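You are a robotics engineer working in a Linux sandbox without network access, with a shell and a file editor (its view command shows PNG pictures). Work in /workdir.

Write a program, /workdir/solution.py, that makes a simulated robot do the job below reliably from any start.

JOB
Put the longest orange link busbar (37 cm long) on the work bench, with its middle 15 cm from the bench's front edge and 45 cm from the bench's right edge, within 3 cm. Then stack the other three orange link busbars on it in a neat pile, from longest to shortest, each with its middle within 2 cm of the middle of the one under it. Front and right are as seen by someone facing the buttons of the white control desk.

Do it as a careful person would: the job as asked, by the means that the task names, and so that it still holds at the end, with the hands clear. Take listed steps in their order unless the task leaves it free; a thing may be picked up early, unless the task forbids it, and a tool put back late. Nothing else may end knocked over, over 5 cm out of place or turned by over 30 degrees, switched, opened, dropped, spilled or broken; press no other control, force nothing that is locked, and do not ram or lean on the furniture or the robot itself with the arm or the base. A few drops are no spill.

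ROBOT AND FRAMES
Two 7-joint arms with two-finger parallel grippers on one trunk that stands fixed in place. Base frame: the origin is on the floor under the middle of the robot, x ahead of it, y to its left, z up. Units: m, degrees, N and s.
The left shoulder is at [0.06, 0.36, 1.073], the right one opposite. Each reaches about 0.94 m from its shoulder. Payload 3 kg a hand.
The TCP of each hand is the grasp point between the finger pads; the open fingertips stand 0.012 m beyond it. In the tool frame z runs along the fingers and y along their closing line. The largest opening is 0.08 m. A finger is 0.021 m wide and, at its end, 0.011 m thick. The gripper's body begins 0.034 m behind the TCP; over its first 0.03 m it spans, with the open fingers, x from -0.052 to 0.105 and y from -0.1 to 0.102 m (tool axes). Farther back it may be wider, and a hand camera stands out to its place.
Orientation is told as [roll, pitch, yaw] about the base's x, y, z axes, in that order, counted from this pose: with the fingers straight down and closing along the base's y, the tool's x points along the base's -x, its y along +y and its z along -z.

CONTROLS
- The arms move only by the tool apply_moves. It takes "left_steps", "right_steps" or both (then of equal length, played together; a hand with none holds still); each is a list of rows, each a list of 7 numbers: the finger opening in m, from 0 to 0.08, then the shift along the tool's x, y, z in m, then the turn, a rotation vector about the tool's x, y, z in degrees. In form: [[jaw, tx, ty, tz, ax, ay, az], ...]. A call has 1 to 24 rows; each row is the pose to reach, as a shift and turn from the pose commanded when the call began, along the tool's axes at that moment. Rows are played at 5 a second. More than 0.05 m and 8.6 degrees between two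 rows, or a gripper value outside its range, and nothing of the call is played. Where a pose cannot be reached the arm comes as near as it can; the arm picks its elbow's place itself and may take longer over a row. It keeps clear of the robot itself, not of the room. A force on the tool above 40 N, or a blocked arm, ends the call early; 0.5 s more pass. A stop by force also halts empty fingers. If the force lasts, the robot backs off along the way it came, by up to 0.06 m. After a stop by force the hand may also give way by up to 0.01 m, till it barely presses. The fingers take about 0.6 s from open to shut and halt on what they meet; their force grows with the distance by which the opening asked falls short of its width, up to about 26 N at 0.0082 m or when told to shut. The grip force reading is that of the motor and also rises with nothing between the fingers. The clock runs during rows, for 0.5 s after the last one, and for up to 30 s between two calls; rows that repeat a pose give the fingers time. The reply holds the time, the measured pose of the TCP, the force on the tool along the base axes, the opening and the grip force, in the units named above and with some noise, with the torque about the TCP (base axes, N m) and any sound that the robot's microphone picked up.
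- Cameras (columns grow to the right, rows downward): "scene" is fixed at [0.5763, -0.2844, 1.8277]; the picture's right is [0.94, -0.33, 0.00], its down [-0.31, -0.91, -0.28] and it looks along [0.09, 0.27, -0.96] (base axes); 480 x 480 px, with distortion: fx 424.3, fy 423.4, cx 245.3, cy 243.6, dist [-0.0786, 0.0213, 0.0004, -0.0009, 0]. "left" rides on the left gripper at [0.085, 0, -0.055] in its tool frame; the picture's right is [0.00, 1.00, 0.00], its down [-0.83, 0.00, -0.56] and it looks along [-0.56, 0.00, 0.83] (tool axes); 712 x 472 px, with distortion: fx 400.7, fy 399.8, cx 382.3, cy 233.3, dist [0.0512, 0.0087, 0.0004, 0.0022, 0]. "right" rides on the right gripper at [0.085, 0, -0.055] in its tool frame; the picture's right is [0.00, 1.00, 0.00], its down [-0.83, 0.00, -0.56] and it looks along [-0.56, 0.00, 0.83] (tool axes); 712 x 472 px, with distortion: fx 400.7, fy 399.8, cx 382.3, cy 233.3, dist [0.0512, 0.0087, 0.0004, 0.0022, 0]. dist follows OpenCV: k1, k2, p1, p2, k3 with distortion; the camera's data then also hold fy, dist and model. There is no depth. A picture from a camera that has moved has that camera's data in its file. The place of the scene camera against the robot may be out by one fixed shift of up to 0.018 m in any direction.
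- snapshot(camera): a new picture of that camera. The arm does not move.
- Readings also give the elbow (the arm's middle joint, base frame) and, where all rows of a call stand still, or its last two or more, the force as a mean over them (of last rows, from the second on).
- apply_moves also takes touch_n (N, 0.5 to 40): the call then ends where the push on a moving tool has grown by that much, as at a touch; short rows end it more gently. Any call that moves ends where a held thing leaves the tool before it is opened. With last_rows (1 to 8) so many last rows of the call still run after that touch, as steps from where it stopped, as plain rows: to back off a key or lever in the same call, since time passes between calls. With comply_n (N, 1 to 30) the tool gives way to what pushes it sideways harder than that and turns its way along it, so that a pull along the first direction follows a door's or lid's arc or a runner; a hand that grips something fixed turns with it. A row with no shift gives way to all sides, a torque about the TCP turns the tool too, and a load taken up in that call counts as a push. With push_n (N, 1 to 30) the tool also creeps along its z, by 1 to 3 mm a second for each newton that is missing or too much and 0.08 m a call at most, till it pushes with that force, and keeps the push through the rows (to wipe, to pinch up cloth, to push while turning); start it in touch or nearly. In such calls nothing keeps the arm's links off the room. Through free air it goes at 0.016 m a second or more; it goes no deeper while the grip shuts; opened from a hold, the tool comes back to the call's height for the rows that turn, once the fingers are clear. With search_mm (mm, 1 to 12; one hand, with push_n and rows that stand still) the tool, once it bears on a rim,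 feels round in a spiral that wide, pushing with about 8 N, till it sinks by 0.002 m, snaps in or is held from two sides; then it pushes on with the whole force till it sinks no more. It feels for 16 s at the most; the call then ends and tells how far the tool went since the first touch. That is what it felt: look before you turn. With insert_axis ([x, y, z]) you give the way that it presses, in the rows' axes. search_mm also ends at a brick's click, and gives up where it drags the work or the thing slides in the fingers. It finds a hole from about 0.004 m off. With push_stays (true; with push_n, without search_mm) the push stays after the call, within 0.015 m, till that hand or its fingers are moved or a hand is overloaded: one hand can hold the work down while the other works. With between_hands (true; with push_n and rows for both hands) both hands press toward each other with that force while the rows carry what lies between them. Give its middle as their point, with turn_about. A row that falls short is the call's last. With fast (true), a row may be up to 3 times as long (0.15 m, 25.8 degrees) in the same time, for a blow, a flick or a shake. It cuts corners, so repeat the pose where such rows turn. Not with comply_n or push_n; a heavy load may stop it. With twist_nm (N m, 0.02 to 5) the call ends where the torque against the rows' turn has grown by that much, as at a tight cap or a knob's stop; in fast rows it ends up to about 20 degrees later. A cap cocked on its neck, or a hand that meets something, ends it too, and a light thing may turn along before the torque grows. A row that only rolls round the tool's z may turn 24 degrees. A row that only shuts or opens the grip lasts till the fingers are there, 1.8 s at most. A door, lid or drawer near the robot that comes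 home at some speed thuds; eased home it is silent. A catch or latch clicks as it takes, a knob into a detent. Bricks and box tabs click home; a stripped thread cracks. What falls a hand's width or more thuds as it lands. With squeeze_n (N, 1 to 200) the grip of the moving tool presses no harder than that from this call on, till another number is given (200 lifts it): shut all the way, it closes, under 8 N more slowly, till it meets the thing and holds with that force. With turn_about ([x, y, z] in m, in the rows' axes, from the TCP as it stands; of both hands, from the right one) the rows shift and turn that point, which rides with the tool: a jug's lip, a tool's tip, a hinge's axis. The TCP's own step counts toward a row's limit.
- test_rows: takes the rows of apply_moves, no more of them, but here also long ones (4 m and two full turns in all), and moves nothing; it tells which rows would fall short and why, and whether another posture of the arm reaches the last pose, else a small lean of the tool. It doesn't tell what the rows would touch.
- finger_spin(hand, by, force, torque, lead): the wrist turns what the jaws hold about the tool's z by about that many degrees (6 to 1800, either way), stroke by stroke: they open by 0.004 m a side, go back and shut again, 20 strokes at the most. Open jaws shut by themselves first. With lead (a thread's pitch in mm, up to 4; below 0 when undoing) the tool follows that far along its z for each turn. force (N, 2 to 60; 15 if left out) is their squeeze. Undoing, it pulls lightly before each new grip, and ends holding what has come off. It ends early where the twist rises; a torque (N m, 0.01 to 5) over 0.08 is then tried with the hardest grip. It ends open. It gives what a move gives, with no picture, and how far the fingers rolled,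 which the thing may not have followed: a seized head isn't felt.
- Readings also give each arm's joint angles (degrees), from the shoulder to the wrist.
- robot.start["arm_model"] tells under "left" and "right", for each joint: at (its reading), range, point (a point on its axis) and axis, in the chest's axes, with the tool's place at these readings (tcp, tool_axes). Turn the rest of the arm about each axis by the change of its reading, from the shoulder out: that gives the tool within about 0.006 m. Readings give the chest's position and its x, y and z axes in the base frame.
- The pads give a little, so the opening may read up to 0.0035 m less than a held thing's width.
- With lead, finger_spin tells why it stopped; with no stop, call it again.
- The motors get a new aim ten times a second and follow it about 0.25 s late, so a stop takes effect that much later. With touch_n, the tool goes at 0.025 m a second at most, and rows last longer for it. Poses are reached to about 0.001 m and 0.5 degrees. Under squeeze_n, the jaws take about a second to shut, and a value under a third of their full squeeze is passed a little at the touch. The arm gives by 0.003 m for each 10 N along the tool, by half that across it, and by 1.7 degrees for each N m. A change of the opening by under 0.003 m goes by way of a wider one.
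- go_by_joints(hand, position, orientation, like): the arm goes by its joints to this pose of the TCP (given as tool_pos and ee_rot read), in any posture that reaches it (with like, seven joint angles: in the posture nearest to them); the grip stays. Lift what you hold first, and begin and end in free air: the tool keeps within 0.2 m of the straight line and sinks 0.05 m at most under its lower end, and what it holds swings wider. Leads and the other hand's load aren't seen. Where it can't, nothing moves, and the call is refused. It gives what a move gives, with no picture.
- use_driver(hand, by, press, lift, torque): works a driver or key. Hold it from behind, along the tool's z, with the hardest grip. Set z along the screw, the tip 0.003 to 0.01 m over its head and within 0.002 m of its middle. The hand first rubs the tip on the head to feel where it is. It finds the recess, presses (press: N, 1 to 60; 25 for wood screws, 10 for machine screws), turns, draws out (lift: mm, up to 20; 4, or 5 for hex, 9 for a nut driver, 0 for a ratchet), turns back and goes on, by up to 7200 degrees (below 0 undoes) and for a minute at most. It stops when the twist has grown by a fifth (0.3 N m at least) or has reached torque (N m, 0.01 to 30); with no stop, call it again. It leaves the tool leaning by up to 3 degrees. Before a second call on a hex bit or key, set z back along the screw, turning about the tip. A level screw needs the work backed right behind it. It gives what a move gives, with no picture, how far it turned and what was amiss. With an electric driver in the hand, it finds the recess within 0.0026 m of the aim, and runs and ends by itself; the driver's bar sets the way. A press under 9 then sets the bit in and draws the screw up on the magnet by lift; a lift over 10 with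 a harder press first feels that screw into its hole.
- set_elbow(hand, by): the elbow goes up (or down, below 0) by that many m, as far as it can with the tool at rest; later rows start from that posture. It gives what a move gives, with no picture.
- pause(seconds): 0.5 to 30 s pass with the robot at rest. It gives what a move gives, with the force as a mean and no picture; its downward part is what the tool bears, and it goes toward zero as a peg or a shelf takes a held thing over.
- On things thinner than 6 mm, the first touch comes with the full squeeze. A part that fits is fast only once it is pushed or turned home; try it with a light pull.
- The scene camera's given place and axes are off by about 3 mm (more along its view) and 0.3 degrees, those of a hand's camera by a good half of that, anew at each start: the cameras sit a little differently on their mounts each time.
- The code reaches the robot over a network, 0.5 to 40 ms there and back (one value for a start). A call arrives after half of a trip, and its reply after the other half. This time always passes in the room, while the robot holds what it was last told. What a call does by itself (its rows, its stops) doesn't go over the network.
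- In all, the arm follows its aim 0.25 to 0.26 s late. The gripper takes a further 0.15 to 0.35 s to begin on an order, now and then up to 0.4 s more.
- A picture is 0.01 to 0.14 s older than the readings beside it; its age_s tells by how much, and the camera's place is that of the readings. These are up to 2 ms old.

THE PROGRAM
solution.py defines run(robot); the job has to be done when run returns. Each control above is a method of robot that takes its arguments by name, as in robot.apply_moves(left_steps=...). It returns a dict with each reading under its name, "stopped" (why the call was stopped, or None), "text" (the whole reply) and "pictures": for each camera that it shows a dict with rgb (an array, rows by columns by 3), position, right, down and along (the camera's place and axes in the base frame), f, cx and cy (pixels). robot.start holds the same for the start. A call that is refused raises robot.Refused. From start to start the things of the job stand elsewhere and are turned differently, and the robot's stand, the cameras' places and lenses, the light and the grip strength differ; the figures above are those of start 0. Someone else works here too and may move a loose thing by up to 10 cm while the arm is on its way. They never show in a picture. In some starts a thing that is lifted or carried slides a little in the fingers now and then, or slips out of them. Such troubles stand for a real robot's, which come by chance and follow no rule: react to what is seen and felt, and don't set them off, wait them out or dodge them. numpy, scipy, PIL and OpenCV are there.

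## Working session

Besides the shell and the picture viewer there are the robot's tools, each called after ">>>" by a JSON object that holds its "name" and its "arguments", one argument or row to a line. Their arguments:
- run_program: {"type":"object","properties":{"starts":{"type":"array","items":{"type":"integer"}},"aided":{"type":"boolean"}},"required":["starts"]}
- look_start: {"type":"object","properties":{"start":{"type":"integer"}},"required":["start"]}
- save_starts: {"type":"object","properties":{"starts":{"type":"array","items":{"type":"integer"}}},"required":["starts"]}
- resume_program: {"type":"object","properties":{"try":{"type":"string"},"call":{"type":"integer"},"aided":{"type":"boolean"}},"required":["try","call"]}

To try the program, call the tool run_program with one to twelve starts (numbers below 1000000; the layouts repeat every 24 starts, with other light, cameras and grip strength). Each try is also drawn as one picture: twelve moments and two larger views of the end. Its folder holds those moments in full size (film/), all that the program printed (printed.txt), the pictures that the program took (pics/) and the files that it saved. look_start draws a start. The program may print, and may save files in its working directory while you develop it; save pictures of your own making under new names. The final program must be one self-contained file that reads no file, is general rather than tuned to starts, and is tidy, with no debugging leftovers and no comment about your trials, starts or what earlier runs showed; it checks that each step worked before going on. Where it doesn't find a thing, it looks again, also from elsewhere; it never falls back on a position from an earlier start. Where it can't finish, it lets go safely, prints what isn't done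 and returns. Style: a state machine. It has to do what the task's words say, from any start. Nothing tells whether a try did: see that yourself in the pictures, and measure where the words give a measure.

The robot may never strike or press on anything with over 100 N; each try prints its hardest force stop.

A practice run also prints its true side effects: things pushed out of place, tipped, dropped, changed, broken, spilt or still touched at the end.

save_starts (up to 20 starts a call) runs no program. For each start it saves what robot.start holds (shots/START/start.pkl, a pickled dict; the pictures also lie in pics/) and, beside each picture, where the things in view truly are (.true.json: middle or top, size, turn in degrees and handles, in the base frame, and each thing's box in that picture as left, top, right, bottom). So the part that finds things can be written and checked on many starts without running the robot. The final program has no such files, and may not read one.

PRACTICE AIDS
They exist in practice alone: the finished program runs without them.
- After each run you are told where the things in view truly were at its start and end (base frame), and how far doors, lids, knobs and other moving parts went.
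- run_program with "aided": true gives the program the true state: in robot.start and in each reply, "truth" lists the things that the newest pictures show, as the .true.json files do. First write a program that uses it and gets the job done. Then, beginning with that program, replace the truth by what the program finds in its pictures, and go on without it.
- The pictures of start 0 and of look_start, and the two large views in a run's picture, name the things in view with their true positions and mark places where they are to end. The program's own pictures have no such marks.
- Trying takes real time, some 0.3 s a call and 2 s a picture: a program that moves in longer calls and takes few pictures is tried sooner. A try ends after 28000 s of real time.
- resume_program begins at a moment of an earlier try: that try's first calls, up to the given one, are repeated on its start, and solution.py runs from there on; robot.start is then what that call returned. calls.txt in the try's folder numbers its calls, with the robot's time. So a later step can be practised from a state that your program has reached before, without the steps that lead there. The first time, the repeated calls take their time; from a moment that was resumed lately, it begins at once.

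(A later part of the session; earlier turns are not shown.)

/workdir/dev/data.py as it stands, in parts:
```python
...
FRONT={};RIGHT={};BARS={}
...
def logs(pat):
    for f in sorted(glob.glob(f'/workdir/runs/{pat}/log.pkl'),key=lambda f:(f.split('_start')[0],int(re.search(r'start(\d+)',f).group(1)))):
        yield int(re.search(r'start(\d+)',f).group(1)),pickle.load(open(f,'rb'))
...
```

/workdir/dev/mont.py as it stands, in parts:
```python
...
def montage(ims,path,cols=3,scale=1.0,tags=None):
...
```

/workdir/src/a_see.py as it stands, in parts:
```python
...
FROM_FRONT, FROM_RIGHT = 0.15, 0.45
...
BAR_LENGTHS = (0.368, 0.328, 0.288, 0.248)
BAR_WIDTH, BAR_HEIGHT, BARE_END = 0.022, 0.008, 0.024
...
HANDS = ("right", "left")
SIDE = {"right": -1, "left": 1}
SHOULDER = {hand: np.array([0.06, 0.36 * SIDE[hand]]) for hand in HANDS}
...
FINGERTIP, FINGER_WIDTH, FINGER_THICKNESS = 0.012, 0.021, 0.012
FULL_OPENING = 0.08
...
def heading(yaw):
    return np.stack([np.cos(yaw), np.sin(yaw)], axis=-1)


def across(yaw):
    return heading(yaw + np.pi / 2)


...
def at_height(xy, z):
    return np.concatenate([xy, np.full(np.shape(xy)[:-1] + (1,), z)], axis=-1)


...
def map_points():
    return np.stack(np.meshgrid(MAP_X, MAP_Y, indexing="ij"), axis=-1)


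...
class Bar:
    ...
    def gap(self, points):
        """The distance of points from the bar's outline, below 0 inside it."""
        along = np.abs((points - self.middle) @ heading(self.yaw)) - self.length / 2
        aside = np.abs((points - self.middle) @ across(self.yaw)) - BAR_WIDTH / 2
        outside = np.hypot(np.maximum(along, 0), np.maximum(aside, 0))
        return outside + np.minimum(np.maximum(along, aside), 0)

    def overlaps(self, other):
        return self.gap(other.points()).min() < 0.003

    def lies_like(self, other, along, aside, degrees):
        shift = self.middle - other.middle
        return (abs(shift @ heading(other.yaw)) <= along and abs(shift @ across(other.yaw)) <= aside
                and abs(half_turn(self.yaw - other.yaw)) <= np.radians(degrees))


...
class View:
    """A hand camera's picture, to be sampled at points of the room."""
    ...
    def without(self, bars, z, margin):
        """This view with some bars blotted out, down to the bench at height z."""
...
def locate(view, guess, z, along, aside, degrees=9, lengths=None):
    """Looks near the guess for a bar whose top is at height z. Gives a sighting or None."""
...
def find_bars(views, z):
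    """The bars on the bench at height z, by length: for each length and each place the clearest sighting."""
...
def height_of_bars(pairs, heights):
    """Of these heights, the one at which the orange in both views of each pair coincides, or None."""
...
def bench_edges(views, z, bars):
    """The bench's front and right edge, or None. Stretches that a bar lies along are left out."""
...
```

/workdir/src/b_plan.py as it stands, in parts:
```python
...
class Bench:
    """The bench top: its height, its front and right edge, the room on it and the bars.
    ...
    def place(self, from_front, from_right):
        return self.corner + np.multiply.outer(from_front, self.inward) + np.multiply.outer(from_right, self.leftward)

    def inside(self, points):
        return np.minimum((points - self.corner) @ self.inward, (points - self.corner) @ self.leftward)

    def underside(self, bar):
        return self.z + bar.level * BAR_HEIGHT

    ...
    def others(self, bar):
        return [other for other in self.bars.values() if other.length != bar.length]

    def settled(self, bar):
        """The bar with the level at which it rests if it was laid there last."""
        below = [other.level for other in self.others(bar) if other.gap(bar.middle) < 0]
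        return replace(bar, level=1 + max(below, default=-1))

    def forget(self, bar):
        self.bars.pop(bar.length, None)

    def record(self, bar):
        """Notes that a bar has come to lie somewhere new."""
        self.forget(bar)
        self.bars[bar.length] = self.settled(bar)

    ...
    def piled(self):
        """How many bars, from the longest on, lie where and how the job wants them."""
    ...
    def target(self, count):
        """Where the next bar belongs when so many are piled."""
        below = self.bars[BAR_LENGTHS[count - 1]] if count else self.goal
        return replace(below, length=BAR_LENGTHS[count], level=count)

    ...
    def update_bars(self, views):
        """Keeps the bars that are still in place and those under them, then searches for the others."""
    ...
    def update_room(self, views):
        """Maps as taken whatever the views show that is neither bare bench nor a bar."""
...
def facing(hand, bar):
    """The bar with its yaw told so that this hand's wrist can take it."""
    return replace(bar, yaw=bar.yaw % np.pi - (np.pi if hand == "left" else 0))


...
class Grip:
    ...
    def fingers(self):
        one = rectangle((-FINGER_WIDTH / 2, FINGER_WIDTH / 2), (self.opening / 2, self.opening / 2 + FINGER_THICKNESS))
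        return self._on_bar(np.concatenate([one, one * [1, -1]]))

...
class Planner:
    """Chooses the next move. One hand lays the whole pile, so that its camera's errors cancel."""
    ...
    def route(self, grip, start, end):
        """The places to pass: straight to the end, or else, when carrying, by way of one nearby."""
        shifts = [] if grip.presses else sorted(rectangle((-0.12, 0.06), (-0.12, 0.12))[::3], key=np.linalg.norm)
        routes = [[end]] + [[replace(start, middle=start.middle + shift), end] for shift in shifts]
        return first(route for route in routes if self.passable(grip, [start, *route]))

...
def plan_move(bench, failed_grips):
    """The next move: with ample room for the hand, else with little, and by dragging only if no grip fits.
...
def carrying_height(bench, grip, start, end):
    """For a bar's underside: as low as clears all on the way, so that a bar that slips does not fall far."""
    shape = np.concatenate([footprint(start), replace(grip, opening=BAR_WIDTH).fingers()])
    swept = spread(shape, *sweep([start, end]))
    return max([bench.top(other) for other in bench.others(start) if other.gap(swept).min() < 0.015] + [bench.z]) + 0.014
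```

```bash
cd /workdir && cat > src/c_act.py <<'EOF'


# ------------------------------------------------------------------ moving

def tool_axes(roll, pitch, yaw):
    return Rotation.from_euler("xyz", [roll, pitch, yaw]).as_matrix() @ np.diag([-1.0, 1.0, -1.0])


class Arms:
    """Moves the hands in the base frame and keeps the newest readings."""

    def __init__(self, robot):
        self.robot = robot
        self.reading = robot.start
        self.opening = {hand: FULL_OPENING for hand in HANDS}
        self.camera_error = {hand: 0.0 for hand in HANDS}  # along the fingers' closing line

    def tcp(self, hand):
        return np.array(self.reading[f"{hand}_tool_pos"], float)

    def angles(self, hand):
        """Roll, pitch and yaw; the yaw is told within the turn that the wrist allows."""
        roll, pitch, yaw = np.radians(self.reading[f"{hand}_ee_rot"])
        centre = -SIDE[hand] * np.pi / 2
        return np.array([roll, pitch, centre + (yaw - centre + np.pi) % (2 * np.pi) - np.pi])

    def yaw(self, hand):
        return self.angles(hand)[2]

    def width(self, hand):
        return self.reading[f"{hand}_grip_width"]

    def pinches(self, hand):
        return self.opening[hand] == 0 and self.width(hand) > 0.004

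    def holds_bar(self, hand):
        return self.pinches(hand) and abs(self.width(hand) - BAR_WIDTH) < 0.005

    def move(self, goals, step=0.04, **options):
        """Takes each named hand straight to a position and a yaw. Tells whether all got there."""
        shortfalls = 0
        while shortfalls < 2:
            ways = {hand: np.array([*position, 0, 0, yaw]) - [*self.tcp(hand), *self.angles(hand)]
                    for hand, (position, yaw) in goals.items()}
            turn = min(4 * step, 0.13)
            count = int(max(max(np.linalg.norm(way[:3]) / step, abs(way[5]) / turn) for way in ways.values())) + 1
            shares = np.arange(1, min(count, 22) + 1) / count
            rows = {f"{hand}_steps": [self._row(hand, way * share) for share in [*shares, shares[-1]]]
                    for hand, way in ways.items()}
            self.reading = self.robot.apply_moves(**rows, **options)
            if self.reading["stopped"]:
                return False
            if any(np.linalg.norm(self.tcp(hand) - goals[hand][0] + way[:3] * (1 - shares[-1])) > 0.006
                   for hand, way in ways.items()):
                shortfalls += 1
            elif count == len(shares):
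                return True
        return False

    def _row(self, hand, change):
        now = tool_axes(*self.angles(hand))
        turn = Rotation.from_matrix(now.T @ tool_axes(*(self.angles(hand) + change[3:]))).as_rotvec(degrees=True)
        return [self.opening[hand], *map(float, now.T @ change[:3]), *map(float, turn)]

    def go(self, hand, xy, z, yaw, step=0.04, **options):
        return self.move({hand: (at_height(xy, z), yaw)}, step, **options)

    def rise(self, hand, z, step=0.02):
        return self.tcp(hand)[2] > z - 0.002 or self.go(hand, self.tcp(hand)[:2], z, self.yaw(hand), step)

    def feel_down(self, hand, xy, z, yaw):
        """Sinks slowly towards z. Tells whether the hand, or what it holds, came to rest on something."""
        self.go(hand, xy, z, yaw, step=0.0018, touch_n=4)
        return bool(self.reading["stopped"])

    def set_opening(self, hand, opening, **options):
        self.opening[hand] = opening
        self.reading = self.robot.apply_moves(**{f"{hand}_steps": [[opening, 0, 0, 0, 0, 0, 0]] * 6}, **options)

    def look(self, hand):
        picture = dict(self.robot.snapshot(camera=hand)["pictures"][hand])
        for key in ("position", "right", "down", "along"):
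            picture[key] = np.asarray(picture[key], float)
        axes = tool_axes(*self.angles(hand))
        picture["position"] = picture["position"] - self.camera_error[hand] * axes[:, 1]
        return View(picture, self.tcp(hand), axes, self.width(hand))

    def look_from(self, right, left, z, yaw=0.0):
        """The views of both hands from these places: ahead, or turned towards each other by the yaw."""
        self.opening = {hand: FULL_OPENING for hand in HANDS}
        self.move({"right": (at_height(right, z), yaw), "left": (at_height(left, z), -yaw)})
        return [self.look(hand) for hand in HANDS]


# ------------------------------------------------------- the state machine

class State(Enum):
    FIND_BENCH = auto()
    SURVEY = auto()
    PLAN = auto()
    APPROACH = auto()
    GRIP = auto()
    CARRY = auto()
    CHECK_PILE = auto()
    SET_DOWN = auto()
    RELEASE = auto()
    DRAG = auto()
    TURN_OVER = auto()
    WITHDRAW = auto()
    FINISH = auto()
    DONE = auto()


class Job:
    """Each state is the method of its name, which does one step, checks it and returns the next state."""

    MOST_SURVEYS = 40
    HOVER = 0.13  # the TCP's height over the bench for a look at one bar

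    # From the bench's front edge, from its right edge for each hand, the height over it, and the yaw.
    LOOKOUTS = ((0.0, 0.37, 0.87, 0.42, 0.0), (FROM_FRONT, 0.3, 1.0, 0.26, np.pi / 2),
                (0.08, 0.22, 0.68, 0.42, 0.0), (0.04, 0.55, 1.05, 0.42, 0.0))

    def __init__(self, robot):
        self.arms = Arms(robot)
        self.bench = None
        self.move = None
        self.surveys = 0
        self.fruitless_plans = 0
        self.failed_grips = []
        self.hang = 0.0  # from the TCP down to the held bar's underside
        self.trouble = "the tries ran out"

    def run(self):
        state = State.FIND_BENCH
        while state is not State.DONE:
            try:
                state = getattr(self, state.name.lower())()
            except (self.arms.robot.Refused, ValueError, cv2.error) as error:
                print(f"The step {state.name} failed: {error}")
                self.trouble = f"the step {state.name} failed"
                state = {State.FIND_BENCH: State.FINISH, State.WITHDRAW: State.FINISH,
                         State.FINISH: State.DONE}.get(state, State.WITHDRAW)
        self.report()

    def find_bench(self):
        """Finds the bench's height from two views of the bars, and then its front and right edge."""
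        views = []
        for shift in np.array([(0, 0), (-0.1, -0.15), (0.06, 0.12), (-0.05, -0.3)]):
            views += self.arms.look_from(shift + (0.45, -0.5), shift + (0.45, 0.3), 1.3)
            views += self.arms.look_from(shift + (0.57, -0.3), shift + (0.57, 0.22), 1.3)
            pairs = list(zip(views[0::4] + views[1::4], views[2::4] + views[3::4]))
            bars_at = height_of_bars(pairs, np.arange(0.7, 1.0, 0.004))
            if bars_at is None:
                continue
            z = bars_at - BAR_HEIGHT / 2
            bars = list(find_bars(views, z).values())
            edges = bench_edges(views, z, bars) if bars else None
            if edges:
                self.bench = Bench(z, *edges)
                for bar in bars:
                    self.bench.record(bar)
                self.bench.update_room(views)
                return State.SURVEY
        self.trouble = "the bench's edges or the bars were not found"
        return State.FINISH

    def survey(self):
        """Looks over the bench, from further places too while a bar is missing or no move was found."""
        bench = self.bench
        self.surveys += 1
        known, views = bench.bars, []
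        for done, (from_front, right, left, height, yaw) in enumerate(self.LOOKOUTS):
            views += self.arms.look_from(bench.place(from_front, right), bench.place(from_front, left),
                                         bench.z + height, yaw)
            bench.bars = known
            bench.update_bars(views)
            if len(bench.bars) == len(BAR_LENGTHS) and done >= self.fruitless_plans:
                break
        if bench.bars:
            bench.update_room(views)
        return State.PLAN

    def plan(self):
        """Ends the job if the pile was seen complete, else chooses the next move."""
        count = self.bench.piled()
        if count == len(BAR_LENGTHS) or self.surveys > self.MOST_SURVEYS:
            return State.FINISH
        found = BAR_LENGTHS[count] in self.bench.bars
        self.move = plan_move(self.bench, self.failed_grips) if found else None
        if self.move:
            self.fruitless_plans = 0
            return State.APPROACH
        self.fruitless_plans += 1
        self.failed_grips.clear()
        if self.fruitless_plans < len(self.LOOKOUTS):
            return State.SURVEY
        self.trouble = "no safe way to move the next bar was found" if found else "the next bar was not found"
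        return State.FINISH

    def approach(self):
        """Comes down over the bar in two stages, and at each makes sure that it still lies there."""
        arms, bench, move = self.arms, self.bench, self.move
        grip, hand = move.grip, move.grip.hand
        idle = HANDS[1 - HANDS.index(hand)]
        apart = [other for other in bench.others(move.bar) if not other.overlaps(move.bar)]
        arms.opening[hand] = grip.opening
        goals = {hand: (at_height(grip.tcp(move.bar), bench.z + self.HOVER), grip.yaw(move.bar)),
                 idle: (at_height(SHOULDER[idle] + (0.34, 0.14 * SIDE[idle]), bench.z + 0.4), 0.0)}
        for tolerance in ((0.025, 0.022, 6), (0.012, 0.007, 3)):
            if not arms.move(goals):
                return self.grip_failed("the hand did not get over the bar")
            seen = locate(arms.look(hand).without(apart, bench.z, 0.002), move.bar, bench.top(move.bar), 0.12, 0.025)
            if not (seen and seen.centred and seen.bar.lies_like(move.bar, *tolerance)):
                print("The bar is not where it was seen before; looking again.")
                bench.forget(move.bar)
                return State.WITHDRAW
            bar = bench.bars[seen.bar.length] = bench.settled(seen.bar)
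            if bar.label_up != move.bar.label_up or bar.length in BAR_LENGTHS[:bench.piled()]:
                return State.WITHDRAW
            move.bar = bar
            goals = {hand: (at_height(grip.tcp(bar), bench.top(bar) + 0.04), grip.yaw(bar))}
        return State.DRAG if grip.presses else State.GRIP

    def grip(self):
        """Feels for the bench beside the bar, or stops at the bar under it, and shuts the fingers just above."""
        arms, bench, move = self.arms, self.bench, self.move
        bar, hand, spot = move.bar, move.grip.hand, move.grip.tcp(move.bar)
        flush = bench.underside(bar) + FINGERTIP
        touched = arms.feel_down(hand, spot, flush + (0.001 if bar.level else -0.012), bar.yaw)
        error = arms.tcp(hand)[2] - flush
        if bar.level == 0 and touched and error < (0.003 if bench.felt else 0.0065):
            bench.z, bench.felt, flush = bench.z + error, True, flush + error
        elif error > 0.003 or bar.level == 0:
            return self.grip_failed("the fingers did not come down beside the bar")
        arms.go(hand, spot, flush + 0.001, bar.yaw)
        arms.set_opening(hand, 0.0, squeeze_n=8 if move.turns_over else 200)
        if not arms.holds_bar(hand):
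            return self.grip_failed("the fingers did not close on the bar")
        self.hang = arms.tcp(hand)[2] - bench.underside(bar)
        return State.TURN_OVER if move.turns_over else State.CARRY

    def grip_failed(self, why):
        print(f"No grip: {why}.")
        self.failed_grips.append(self.move.grip.tcp(self.move.bar))
        return State.WITHDRAW

    def carry(self):
        """Lifts the bar, makes sure of where it is held, and takes it along its route."""
        move = self.move
        planned = move.grip
        if not self.lift_for(move.route[0]):
            return self.carry_failed()
        self.check_hold()
        if abs(move.grip.offset - planned.offset) > 0.02:
            move.grip = planned
            return self.grip_failed("the bar was not caught where it was meant to be")
        if not all(map(self.carry_to, move.route)):
            return self.carry_failed()
        return State.CHECK_PILE if move.end.level else State.SET_DOWN

    def lift_for(self, place):
        """Lifts the held bar as high as the way to this place needs. Tells whether it is still held."""
        grip = self.move.grip
        z = carrying_height(self.bench, grip, self.held_bar(), place) + self.hang
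        return self.arms.rise(grip.hand, z, step=0.006) and self.arms.holds_bar(grip.hand)

    def carry_to(self, place):
        """Takes the held bar over this place. Tells whether it got there."""
        arms, grip = self.arms, self.move.grip
        return (self.lift_for(place) and arms.go(grip.hand, grip.tcp(place), arms.tcp(grip.hand)[2], place.yaw, 0.02)
                and arms.holds_bar(grip.hand))

    def carry_failed(self):
        if self.arms.pinches(self.move.grip.hand):
            print("The hand was stopped on its way; setting the bar down there.")
        else:
            print("The bar slipped out of the fingers.")
        self.bench.forget(self.move.bar)
        return State.WITHDRAW

    def held_bar(self):
        hand = self.move.grip.hand
        yaw = self.arms.yaw(hand)
        middle = self.arms.tcp(hand)[:2] - self.move.grip.offset * heading(yaw)
        return replace(self.move.bar, middle=middle, yaw=yaw, level=0)

    def bar_at_fingers(self):
        """The bar between the fingers as a new picture shows it, or None."""
        hand = self.move.grip.hand
        top = self.arms.tcp(hand)[2] - self.hang + BAR_HEIGHT
        seen = locate(self.arms.look(hand), self.held_bar(), top, 0.1, 0.008, degrees=3)
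        return seen.bar if seen and seen.centred else None

    def check_hold(self):
        """Measures where along the bar it is held. The fingers centre it, so what shows aside is the camera's error."""
        arms, move = self.arms, self.move
        hand, bar = move.grip.hand, self.bar_at_fingers()
        if bar:
            from_middle = arms.tcp(hand)[:2] - bar.middle
            move.grip = replace(move.grip, offset=from_middle @ heading(bar.yaw))
            arms.camera_error[hand] = np.clip(arms.camera_error[hand] - from_middle @ across(bar.yaw), -0.005, 0.005)

    def check_pile(self):
        """Looks at the pile from beside it, and aims at where its top bar lies now."""
        bench, move = self.bench, self.move
        hand, below = move.grip.hand, bench.bars[BAR_LENGTHS[move.end.level - 1]]
        if not self.lift_for(move.end):
            return self.carry_failed()
        seen = locate(self.arms.look(hand), below, bench.top(below), 0.08, 0.02)
        if seen and seen.centred and not seen.bar.lies_like(below, 0.007, 0.005, 4):
            bench.bars[below.length] = seen.bar
        if seen and bench.piled() >= move.end.level:
            move.end = facing(hand, bench.target(move.end.level))
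            return State.SET_DOWN
        print("The pile is not as it was left; putting the bar back.")
        move.end = move.bar
        return State.SET_DOWN if all(map(self.carry_to, move.route[-2::-1])) else self.carry_failed()

    def set_down(self):
        """Goes over the move's end, allows for any slide in the fingers, and sinks till the bar rests."""
        arms, move = self.arms, self.move
        hand, end = move.grip.hand, move.end
        if not self.carry_to(end):
            return self.carry_failed()
        aim = move.grip.tcp(end)
        self.check_hold()
        if np.linalg.norm(move.grip.tcp(end) - aim) > 0.003 and not self.carry_to(end):
            return self.carry_failed()
        rested = arms.feel_down(hand, move.grip.tcp(end), self.bench.underside(end) + self.hang - 0.008, end.yaw)
        if not arms.holds_bar(hand):
            return self.carry_failed()
        return State.RELEASE if rested else State.WITHDRAW

    def release(self):
        """Opens the fingers and measures where the bar has come to lie."""
        self.arms.set_opening(self.move.grip.hand, self.move.grip.opening - 0.002)
        laid, seen = self.held_bar(), self.bar_at_fingers()
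        self.bench.record(seen if seen and not seen.lies_like(laid, 0.003, 0.003, 2) else laid)
        return State.WITHDRAW

    def drag(self):
        """Slides a bar that leaves no room for the fingers beside it, with the fingertips pressed on its top."""
        arms, grip, bar = self.arms, self.move.grip, self.move.bar
        hand, spot, yaw = grip.hand, grip.tcp(bar), grip.yaw(bar)
        if not arms.feel_down(hand, spot, self.bench.top(bar) + FINGERTIP - 0.005, yaw):
            return self.grip_failed("the fingertips did not come down on the bar")
        z = arms.tcp(hand)[2] - 0.0015
        arms.go(hand, spot, z, yaw)
        arms.go(hand, grip.tcp(self.move.end), z, yaw, step=0.004, push_n=6)
        self.failed_grips.append(spot)
        self.bench.forget(bar)
        return State.WITHDRAW

    def turn_over(self):
        """Raises the lightly pinched end till the bar hangs, stands it on its tip and lays it down the other way."""
        arms, grip, bar = self.arms, self.move.grip, self.move.bar
        hand, radius, low = grip.hand, bar.length - Planner.STUB - 0.006, arms.tcp(grip.hand)[2]
        tip = (1 - np.sin(np.pi / 4)) * radius
        path = [(tip - 0.03, radius + 0.008)]
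        path += [(tip + radius * np.sin(lean), radius * np.cos(lean)) for lean in np.radians([0, 15, 30, 45])]
        path += [(radius, 0.02)]
        self.bench.forget(bar)
        for along, up in path:
            if not (arms.go(hand, grip.tcp(bar) + along * heading(bar.yaw), low + up, bar.yaw, step=0.015)
                    and arms.holds_bar(hand)):
                return self.carry_failed()
        return State.WITHDRAW

    def withdraw(self):
        """Sets down whatever is still held, right where it is, and lifts the hands straight up."""
        arms, bench = self.arms, self.bench
        for hand in HANDS:
            if arms.pinches(hand):
                arms.feel_down(hand, arms.tcp(hand)[:2], bench.z + FINGERTIP - 0.005, arms.yaw(hand))
                arms.set_opening(hand, min(arms.width(hand) + 0.012, FULL_OPENING))
                bench.forget(self.move.bar)
            arms.rise(hand, bench.z + self.HOVER)
        return State.SURVEY if self.surveys <= self.MOST_SURVEYS else State.FINISH

    def finish(self):
        """Takes both hands up and back from the bench."""
        for hand in HANDS:
            self.arms.rise(hand, 1.1)
        self.arms.move({hand: (at_height(SHOULDER[hand] + (0.36, 0), 1.25), 0.0) for hand in HANDS})
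        return State.DONE

    def report(self):
        count = self.bench.piled() if self.bench else 0
        if count == len(BAR_LENGTHS):
            print("Done: the four busbars are piled at the spot, from longest to shortest.")
        else:
            missing = ", ".join(f"{length * 100:.0f} cm" for length in BAR_LENGTHS[count:])
            print(f"Not done: {self.trouble}. Busbars that are not in their place: {missing}.")


def run(robot):
    Job(robot).run()
EOF
cat > dev/footer.py <<'EOF'


# ---- development logging
import pickle as _pickle, time as _time, traceback as _tb
_LOG = []
_TXT = []
_print = print
_HOOKS = []
def print(*a):
    _TXT.append(' '.join(map(str, a)))
    if not _TXT[-1].startswith((' ', '[')): _print(*a)
def _fmt(b): return f"{b.length}:({b.middle[0]:.4f},{b.middle[1]:.4f},{np.degrees(b.yaw):.1f},L{b.level}{'' if b.label_up else ',DOWN'})"
def run(robot):
    job = Job(robot); cur = {'s': ''}
    def truth(r): return [(t['size'][0], t['centre'], t['yaw'], t['tilt']) for t in r.get('truth') or [] if t['name'] == 'link busbar']
    class Proxy:
        start = robot.start; Refused = robot.Refused
        def __getattr__(self, n): return getattr(robot, n)
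        def snapshot(self, camera):
            r = robot.snapshot(camera=camera); p = dict(r['pictures'][camera]); a = job.arms
            p['rgb'] = cv2.imencode('.png', p['rgb'])[1]
            _LOG.append(dict(tag=cur['s'], hand=camera, pic=p, pose=(a.tcp(camera), tool_axes(*a.angles(camera))), jaw=a.width(camera), truth=r.get('truth'), t=a.reading['time_s'], bench=_pickle.dumps({k: (v if k != 'bars' else [vars(b) for b in v.values()]) for k, v in vars(job.bench).items() if k in ('z', 'corner', 'leftward', 'bars')} if job.bench else None)))
            print('      snap', len(_LOG) - 1, camera, truth(r) or '')
            for L, c, y, t in truth(r):
                o = cur.get(L)
                if o and job.arms.opening[camera] != 0 and cur['s'] != 'release' and (np.hypot(c[0] - o[0][0], c[1] - o[0][1]) > .003 or abs((y - o[1] + 90) % 180 - 90) > 2): print('   TRUTH moved', L, o, '->', (c, y, t), 'snap', len(_LOG) - 1)
                cur[L] = (c, y, t)
            return r
        def apply_moves(self, **k):
            r = robot.apply_moves(**k)
            for h in HANDS:
                if h + '_steps' in k:
                    print('      ', r['time_s'], h, len(k[h + '_steps']), r[h + '_tool_pos'], r[h + '_ee_rot'], 'F', r[h + '_ft_force'], 'M', r[h + '_moment'], 'w', r[h + '_grip_width'], r[h + '_grip_force'], (r['stopped'] or '')[:110])
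            for line in r['text'].split('\n'):
                if not line.startswith(('left', 'right', 'time_s', 'chest', 'stopped in row')): print('     TEXT', line[:250])
            return r
    job.arms.robot = Proxy()
    move = job.arms.move
    def logged_move(goals, *a, **k):
        ok = move(goals, *a, **k)
        if not ok and not job.arms.reading['stopped']: print('   SHORT', {h: (g[0].round(3), round(np.degrees(g[1])), job.arms.tcp(h), job.arms.reading[h + '_joint angles']) for h, g in goals.items()})
        return ok
    job.arms.move = logged_move
    def wrap(name):
        f = getattr(job, name)
        def g():
            cur['s'] = name; t = _time.process_time(); s = f()
            print(f"[{job.arms.reading['time_s']}] {name} -> {s.name} cpu {_time.process_time() - t:.1f}")
            b, m = job.bench, job.move
            if name == 'find_bench' and b: print('   BENCH', round(b.z, 4), b.corner.round(4), _fmt(b.goal))
            if name in ('survey', 'release'): print('   BARS', *map(_fmt, b.bars.values()), 'piled', b.piled())
            if name == 'plan' and s is State.APPROACH: print('   MOVE', m.grip.hand, round(m.grip.offset, 3), m.grip.opening, 'DRAG' * m.grip.presses, 'TURN' * m.turns_over, _fmt(m.bar), '->', *map(_fmt, m.route), '=>', _fmt(m.end))
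            if name == 'approach': print('   AT', _fmt(m.bar))
            if name in ('carry', 'set_down'): print('   HOLD', round(m.grip.offset, 4), 'cam', round(job.arms.camera_error[m.grip.hand], 4), 'hang', round(job.hang, 4), 'z', round(b.z, 4))
            for hook in _HOOKS: s = hook(job, name, s) or s
            return s
        setattr(job, name, g)
    for s in State:
        if s is not State.DONE: wrap(s.name.lower())
    try: job.run()
    except Exception: print(_tb.format_exc())
    open('log.txt', 'w').write('\n'.join(_TXT))
    _pickle.dump(_LOG, open('log.pkl', 'wb'))
EOF
cat > dev/build.sh <<'EOF'
#!/bin/bash
# build.sh [final | HOOKFILE]
cd /workdir; cat src/a_see.py src/b_plan.py src/c_act.py > dev/core.py
if [ "$1" = final ]; then cp dev/core.py solution.py; else cat dev/core.py dev/footer.py $1 > solution.py; fi
python3 -c "import ast;ast.parse(open('/workdir/solution.py').read())"
EOF
cat > dev/t7.py <<'EOF'
import sys,time;sys.path[:0]=['dev']
from data import *; from mont import montage
from core import *
def V(e): return View(e['pic'],*e['pose'],e['jaw'])
def fmt(b): return f"({b.middle[0]:.3f},{b.middle[1]:.3f},{np.degrees(b.yaw):.0f})"
ims=[];tags=[]
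for i,l in logs('005_*'):
    vs=[V(e) for e in l]; t0=time.time(); bars=list(find_bars(vs,.86).values()); t1=time.time()-t0
    bad=[(s.length,fmt(s),s.label_up) for s in bars if np.hypot(*(s.middle-BARS[i][s.length]['centre'][:2]))>.015 or not s.label_up]
    ed=bench_edges(vs,.86,bars); b=Bench(.86,*ed)
    for x in bars: b.record(x)
    b.update_room(vs); out=[];t0=time.time()
    im=np.dstack([b.taken*120]*3).astype('u1'); im[b.inside(map_points())<0]=(0,0,70)
    for x in bars: im[x.gap(map_points())<0]=(255,120,0)
    while b.piled()<4 and len(out)<12:
        m=plan_move(b,[])
        if not m: out.append('NONE'); break
        out.append(f"{m.bar.length*1000:.0f}{m.grip.hand[0]}{m.grip.offset:+.2f}"+'D'*m.grip.presses+('*' if len(m.route)>1 else '')+('' if m.end.lies_like(b.goal,.002,.002,1) else fmt(m.end))); b.record(m.end)
        im[np.abs(m.end.gap(map_points()))<.002]=(0,255,0)
    print(i,len(bars),(b.corner-[FRONT[i],RIGHT[i]]).round(4),bad,*out,round(t1,1),round(time.time()-t0,1)); ims.append(im[60:220,120:450][::-1,::-1]); tags.append(i)
montage(ims,'dev/m.png',4,1,tags)
EOF
dev/build.sh && python3 dev/t7.py
```

```text
0 4 [0.0042 0.0001] [] 328r+0.05*(0.818,-0.219,90) 368r+0.00 328r+0.00 288l+0.00(0.678,0.060,-90) 288r+0.00 248l+0.00D(0.747,0.220,-90) 248l+0.00(0.688,0.060,-90) 248r+0.00 4.0 1.3
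3 4 [ 0.001 -0.003] [] 328r+0.00(0.776,-0.123,90) 368r+0.00 328r+0.00 288r-0.02 248l+0.00(0.635,0.117,-90) 248r+0.00 4.9 0.4
5 4 [ 0.0042 -0.0074] [] 328r+0.00*(0.778,-0.187,90) 368r+0.00 328r+0.00 288l+0.00(0.627,0.133,-90) 288r+0.00 248l+0.04(0.637,0.113,-90) 248r+0.00 4.5 0.5
6 4 [ 0.0056 -0.0008] [] 368r+0.00 328r+0.01 288r+0.00 248l+0.07(0.588,0.179,-90) 248r+0.00 5.6 0.2
9 4 [ 0.0033 -0.0042] [] 368r+0.00 328r+0.00 288r-0.02 248l+0.05(0.634,0.116,-90) 248r+0.00 4.3 0.2
10 4 [ 0.0072 -0.0047] [] 368r+0.00 328r+0.05(0.779,-0.183,90) 328r+0.00 288r-0.02 248l+0.02(0.637,0.116,-90) 248r+0.00 4.2 0.4
12 4 [ 0.002  -0.0029] [] 328r+0.00(0.827,-0.243,90) 368r+0.00 328r+0.00 288l+0.00(0.677,0.077,-90) 288r+0.00 248l+0.02(0.687,0.057,-90) 248r+0.00 3.8 0.8
16 4 [ 0.0035 -0.0078] [] 368r+0.00 328r+0.07(0.768,-0.188,90) 328r+0.00 288r-0.02 248l-0.08(0.637,0.112,-90) 248r+0.00 6.1 0.6
17 4 [ 0.0044 -0.0018] [] 368r+0.00 328r+0.06(0.778,-0.231,90) 328r+0.00 288r+0.00 248l+0.04(0.636,0.088,-90) 248r+0.00 4.4 0.4
18 4 [ 0.0055 -0.0025] [] 328r+0.04(0.729,-0.292,90) 368r+0.00 328r+0.00 288r+0.00 248r-0.03(0.618,0.148,90) 248r+0.00 5.1 0.3
21 4 [ 0.0047 -0.0003] [] 368r+0.00 328r+0.00 288r+0.00 248l+0.02(0.636,0.090,-90) 248r+0.00 4.4 0.3
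22 4 [ 0.0044 -0.0001] [] 368r+0.00 328r+0.00 288r-0.02 248l+0.07(0.636,0.120,-90) 248r+0.00 4.5 0.3
```

>>> {"name": "run_program", "arguments": {
  "starts": [0,7,11,14],
  "aided": true
}}

```text
start 0: the program ran to its end; ended at 259 s after 153 calls; force stops 0; side effects: none; picture: runs/013_start0/film.png
truly, at the start (base frame, m): link busbar middle [0.655, -0.248, 0.864], turned -90.0 degrees; bench front strip top [0.745, 0.59, 0.86], turned -90.0 degrees; link busbar middle [0.837, -0.149, 0.864], turned -47.0 degrees; link busbar middle [0.68, 0.2, 0.864], turned -90.0 degrees; link busbar middle [0.792, 0.216, 0.864], turned 90.0 degrees; main switch middle [0.915, 0.266, 0.927], turned to 90.0 degrees (shut 0.0, open 90.0); mode switch middle [0.915, 0.331, 0.927], turned to 0.0 degrees (shut 0.0, open 90.0); vacuum switch middle [0.915, 0.396, 0.927], turned to 0.0 degrees (shut 0.0, open 90.0); swing across button middle [0.915, 0.455, 0.923], slid to -0.0 (shut 0.0, open 0.004); lower button middle [0.915, 0.51, 0.923], slid to -0.0 (shut 0.0, open 0.004); knurled nut middle [0.96, 0.075, 0.901], turned -90.0 degrees; reset button middle [0.997, 0.4, 0.923], slid to -0.0 (shut 0.0, open 0.004)
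truly, at the end (base frame, m): link busbar middle [0.759, -0.163, 0.864], turned -90.0 degrees; bench front strip top [0.745, 0.59, 0.86], turned -90.0 degrees; link busbar middle [0.758, -0.163, 0.872], turned -89.0 degrees; link busbar middle [0.759, -0.162, 0.88], turned -90.0 degrees; link busbar middle [0.759, -0.161, 0.888], turned 90.0 degrees
truly, parts that move: main switch turns from 0 (shut) to 90 (open) degrees: 90 at the start, 90 to 90 on the way, 90 at the end; mode switch turns from 0 (shut) to 90 (open) degrees: 0 at the start, 0 to 0 on the way, 0 at the end; vacuum switch turns from 0 (shut) to 90 (open) degrees: 0 at the start, 0 to 0 on the way, 0 at the end; swing across button slides from 0 (shut) to 4 (open) mm: -0 at the start, -0 to -0 on the way, -0 at the end; lower button slides from 0 (shut) to 4 (open) mm: -0 at the start, -0 to -0 on the way, -0 at the end; reset button slides from 0 (shut) to 4 (open) mm: -0 at the start, -0 to -0 on the way, -0 at the end; scanner button slides from 0 (shut) to 3 (open) mm: -0 at the start, -0 to -0 on the way, -0 at the end; degreaser bottle trigger turns from 0 (shut) to 20 (open) degrees: -0 at the start, -0 to -0 on the way, -0 at the end
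The bar is not where it was seen before; looking again.
Done: the four busbars are piled at the spot, from longest to shortest.

start 7: the program ran to its end; ended at 277 s after 162 calls; force stops 0; side effects: none; picture: runs/013_start7/film.png
truly, at the start (base frame, m): link busbar middle [0.65, -0.2, 0.864], turned -90.0 degrees; bench front strip top [0.745, 0.59, 0.86], turned -90.0 degrees; link busbar middle [0.86, -0.163, 0.864], turned 155.0 degrees; link busbar middle [0.68, 0.2, 0.864], turned -90.0 degrees; link busbar middle [0.78, 0.2, 0.864], turned -90.0 degrees; main switch middle [0.915, 0.266, 0.927], turned to 90.0 degrees (shut 0.0, open 90.0); mode switch middle [0.915, 0.331, 0.927], turned to 0.0 degrees (shut 0.0, open 90.0); vacuum switch middle [0.915, 0.396, 0.927], turned to 0.0 degrees (shut 0.0, open 90.0); swing across button middle [0.915, 0.455, 0.923], slid to -0.0 (shut 0.0, open 0.004); lower button middle [0.915, 0.51, 0.923], slid to -0.0 (shut 0.0, open 0.004)
truly, at the end (base frame, m): link busbar middle [0.755, -0.168, 0.864], turned -90.0 degrees; bench front strip top [0.745, 0.59, 0.86], turned -90.0 degrees; link busbar middle [0.754, -0.173, 0.872], turned 91.0 degrees; link busbar middle [0.755, -0.172, 0.88], turned -89.0 degrees; link busbar middle [0.755, -0.172, 0.888], turned -90.0 degrees
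truly, parts that move: main switch turns from 0 (shut) to 90 (open) degrees: 90 at the start, 90 to 90 on the way, 90 at the end; mode switch turns from 0 (shut) to 90 (open) degrees: 0 at the start, 0 to 0 on the way, 0 at the end; vacuum switch turns from 0 (shut) to 90 (open) degrees: 0 at the start, 0 to 0 on the way, 0 at the end; swing across button slides from 0 (shut) to 4 (open) mm: -0 at the start, -0 to -0 on the way, -0 at the end; lower button slides from 0 (shut) to 4 (open) mm: -0 at the start, -0 to -0 on the way, -0 at the end; scanner button slides from 0 (shut) to 3 (open) mm: -0 at the start, -0 to -0 on the way, -0 at the end; degreaser bottle trigger turns from 0 (shut) to 20 (open) degrees: -0 at the start, -0 to -0 on the way, -0 at the end; emergency stop button slides from 0 (shut) to 8 (open) mm: 0 at the start, 0 to 0 on the way, 0 at the end
The bar slipped out of the fingers.
The bar slipped out of the fingers.
Done: the four busbars are piled at the spot, from longest to shortest.

start 11: the program ran to its end; ended at 250 s after 152 calls; force stops 0; side effects: none; picture: runs/013_start11/film.png
truly, at the start (base frame, m): link busbar middle [0.648, -0.235, 0.864], turned -90.0 degrees; link busbar middle [0.848, -0.15, 0.864], turned 54.0 degrees; link busbar middle [0.68, 0.2, 0.864], turned -90.0 degrees; link busbar middle [0.788, 0.258, 0.864], turned -96.0 degrees; main switch middle [0.915, 0.266, 0.927], turned to 90.0 degrees (shut 0.0, open 90.0); mode switch middle [0.915, 0.331, 0.927], turned to 0.0 degrees (shut 0.0, open 90.0); knurled nut middle [0.96, 0.075, 0.901], turned -90.0 degrees; vacuum switch middle [0.915, 0.396, 0.927], turned to 0.0 degrees (shut 0.0, open 90.0)
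truly, at the end (base frame, m): link busbar middle [0.754, -0.159, 0.864], turned -89.0 degrees; bench front strip top [0.745, 0.59, 0.86], turned -90.0 degrees; link busbar middle [0.754, -0.157, 0.872], turned 91.0 degrees; link busbar middle [0.752, -0.157, 0.88], turned -89.0 degrees; link busbar middle [0.753, -0.156, 0.888], turned -89.0 degrees
truly, parts that move: main switch turns from 0 (shut) to 90 (open) degrees: 90 at the start, 90 to 90 on the way, 90 at the end; mode switch turns from 0 (shut) to 90 (open) degrees: 0 at the start, 0 to 0 on the way, 0 at the end; vacuum switch turns from 0 (shut) to 90 (open) degrees: 0 at the start, 0 to 0 on the way, 0 at the end; scanner button slides from 0 (shut) to 3 (open) mm: -0 at the start, -0 to -0 on the way, -0 at the end; degreaser bottle trigger turns from 0 (shut) to 20 (open) degrees: -0 at the start, -0 to -0 on the way, -0 at the end; swing across button slides from 0 (shut) to 4 (open) mm: -0 at the start, -0 to -0 on the way, -0 at the end; emergency stop button slides from 0 (shut) to 8 (open) mm: 0 at the start, 0 to 0 on the way, 0 at the end; reset button slides from 0 (shut) to 4 (open) mm: -0 at the start, -0 to -0 on the way, -0 at the end
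Done: the four busbars are piled at the spot, from longest to shortest.

start 14: the program ran to its end; ended at 355 s after 215 calls; force stops 0; side effects: none; picture: runs/013_start14/film.png
truly, at the start (base frame, m): link busbar middle [0.581, -0.099, 0.864], turned -90.0 degrees; bench front strip top [0.695, 0.59, 0.86], turned -90.0 degrees; link busbar middle [0.763, -0.223, 0.864], turned 84.0 degrees; link busbar middle [0.616, 0.27, 0.864], turned -98.0 degrees; link busbar middle [0.728, 0.28, 0.864], turned -108.0 degrees; mode switch middle [0.865, 0.331, 0.927], turned to 0.0 degrees (shut 0.0, open 90.0); main switch middle [0.865, 0.266, 0.927], turned to 90.0 degrees (shut 0.0, open 90.0); vacuum switch middle [0.865, 0.396, 0.927], turned to 0.0 degrees (shut 0.0, open 90.0); swing across button middle [0.865, 0.455, 0.923], slid to -0.0 (shut 0.0, open 0.004); lower button middle [0.865, 0.51, 0.923], slid to -0.0 (shut 0.0, open 0.004); reset button middle [0.947, 0.4, 0.923], slid to -0.0 (shut 0.0, open 0.004); swing square button middle [0.935, 0.455, 0.923], slid to -0.0 (shut 0.0, open 0.004)
truly, at the end (base frame, m): link busbar middle [0.707, -0.163, 0.864], turned -90.0 degrees; bench front strip top [0.695, 0.59, 0.86], turned -90.0 degrees; link busbar middle [0.706, -0.163, 0.872], turned 90.0 degrees; link busbar middle [0.706, -0.163, 0.88], turned -90.0 degrees; link busbar middle [0.706, -0.163, 0.888], turned -90.0 degrees
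truly, parts that move: mode switch turns from 0 (shut) to 90 (open) degrees: 0 at the start, 0 to 0 on the way, 0 at the end; main switch turns from 0 (shut) to 90 (open) degrees: 90 at the start, 90 to 90 on the way, 90 at the end; vacuum switch turns from 0 (shut) to 90 (open) degrees: 0 at the start, 0 to 0 on the way, 0 at the end; swing across button slides from 0 (shut) to 4 (open) mm: -0 at the start, -0 to -0 on the way, -0 at the end; lower button slides from 0 (shut) to 4 (open) mm: -0 at the start, -0 to -0 on the way, -0 at the end; reset button slides from 0 (shut) to 4 (open) mm: -0 at the start, -0 to -0 on the way, -0 at the end; swing square button slides from 0 (shut) to 4 (open) mm: -0 at the start, -0 to -0 on the way, -0 at the end; scanner button slides from 0 (shut) to 3 (open) mm: -0 at the start, -0 to -0 on the way, -0 at the end
The bar slipped out of the fingers.
The bar slipped out of the fingers.
The bar slipped out of the fingers.
The bar is not where it was seen before; looking again.
The bar slipped out of the fingers.
Done: the four busbars are piled at the spot, from longest to shortest.
```

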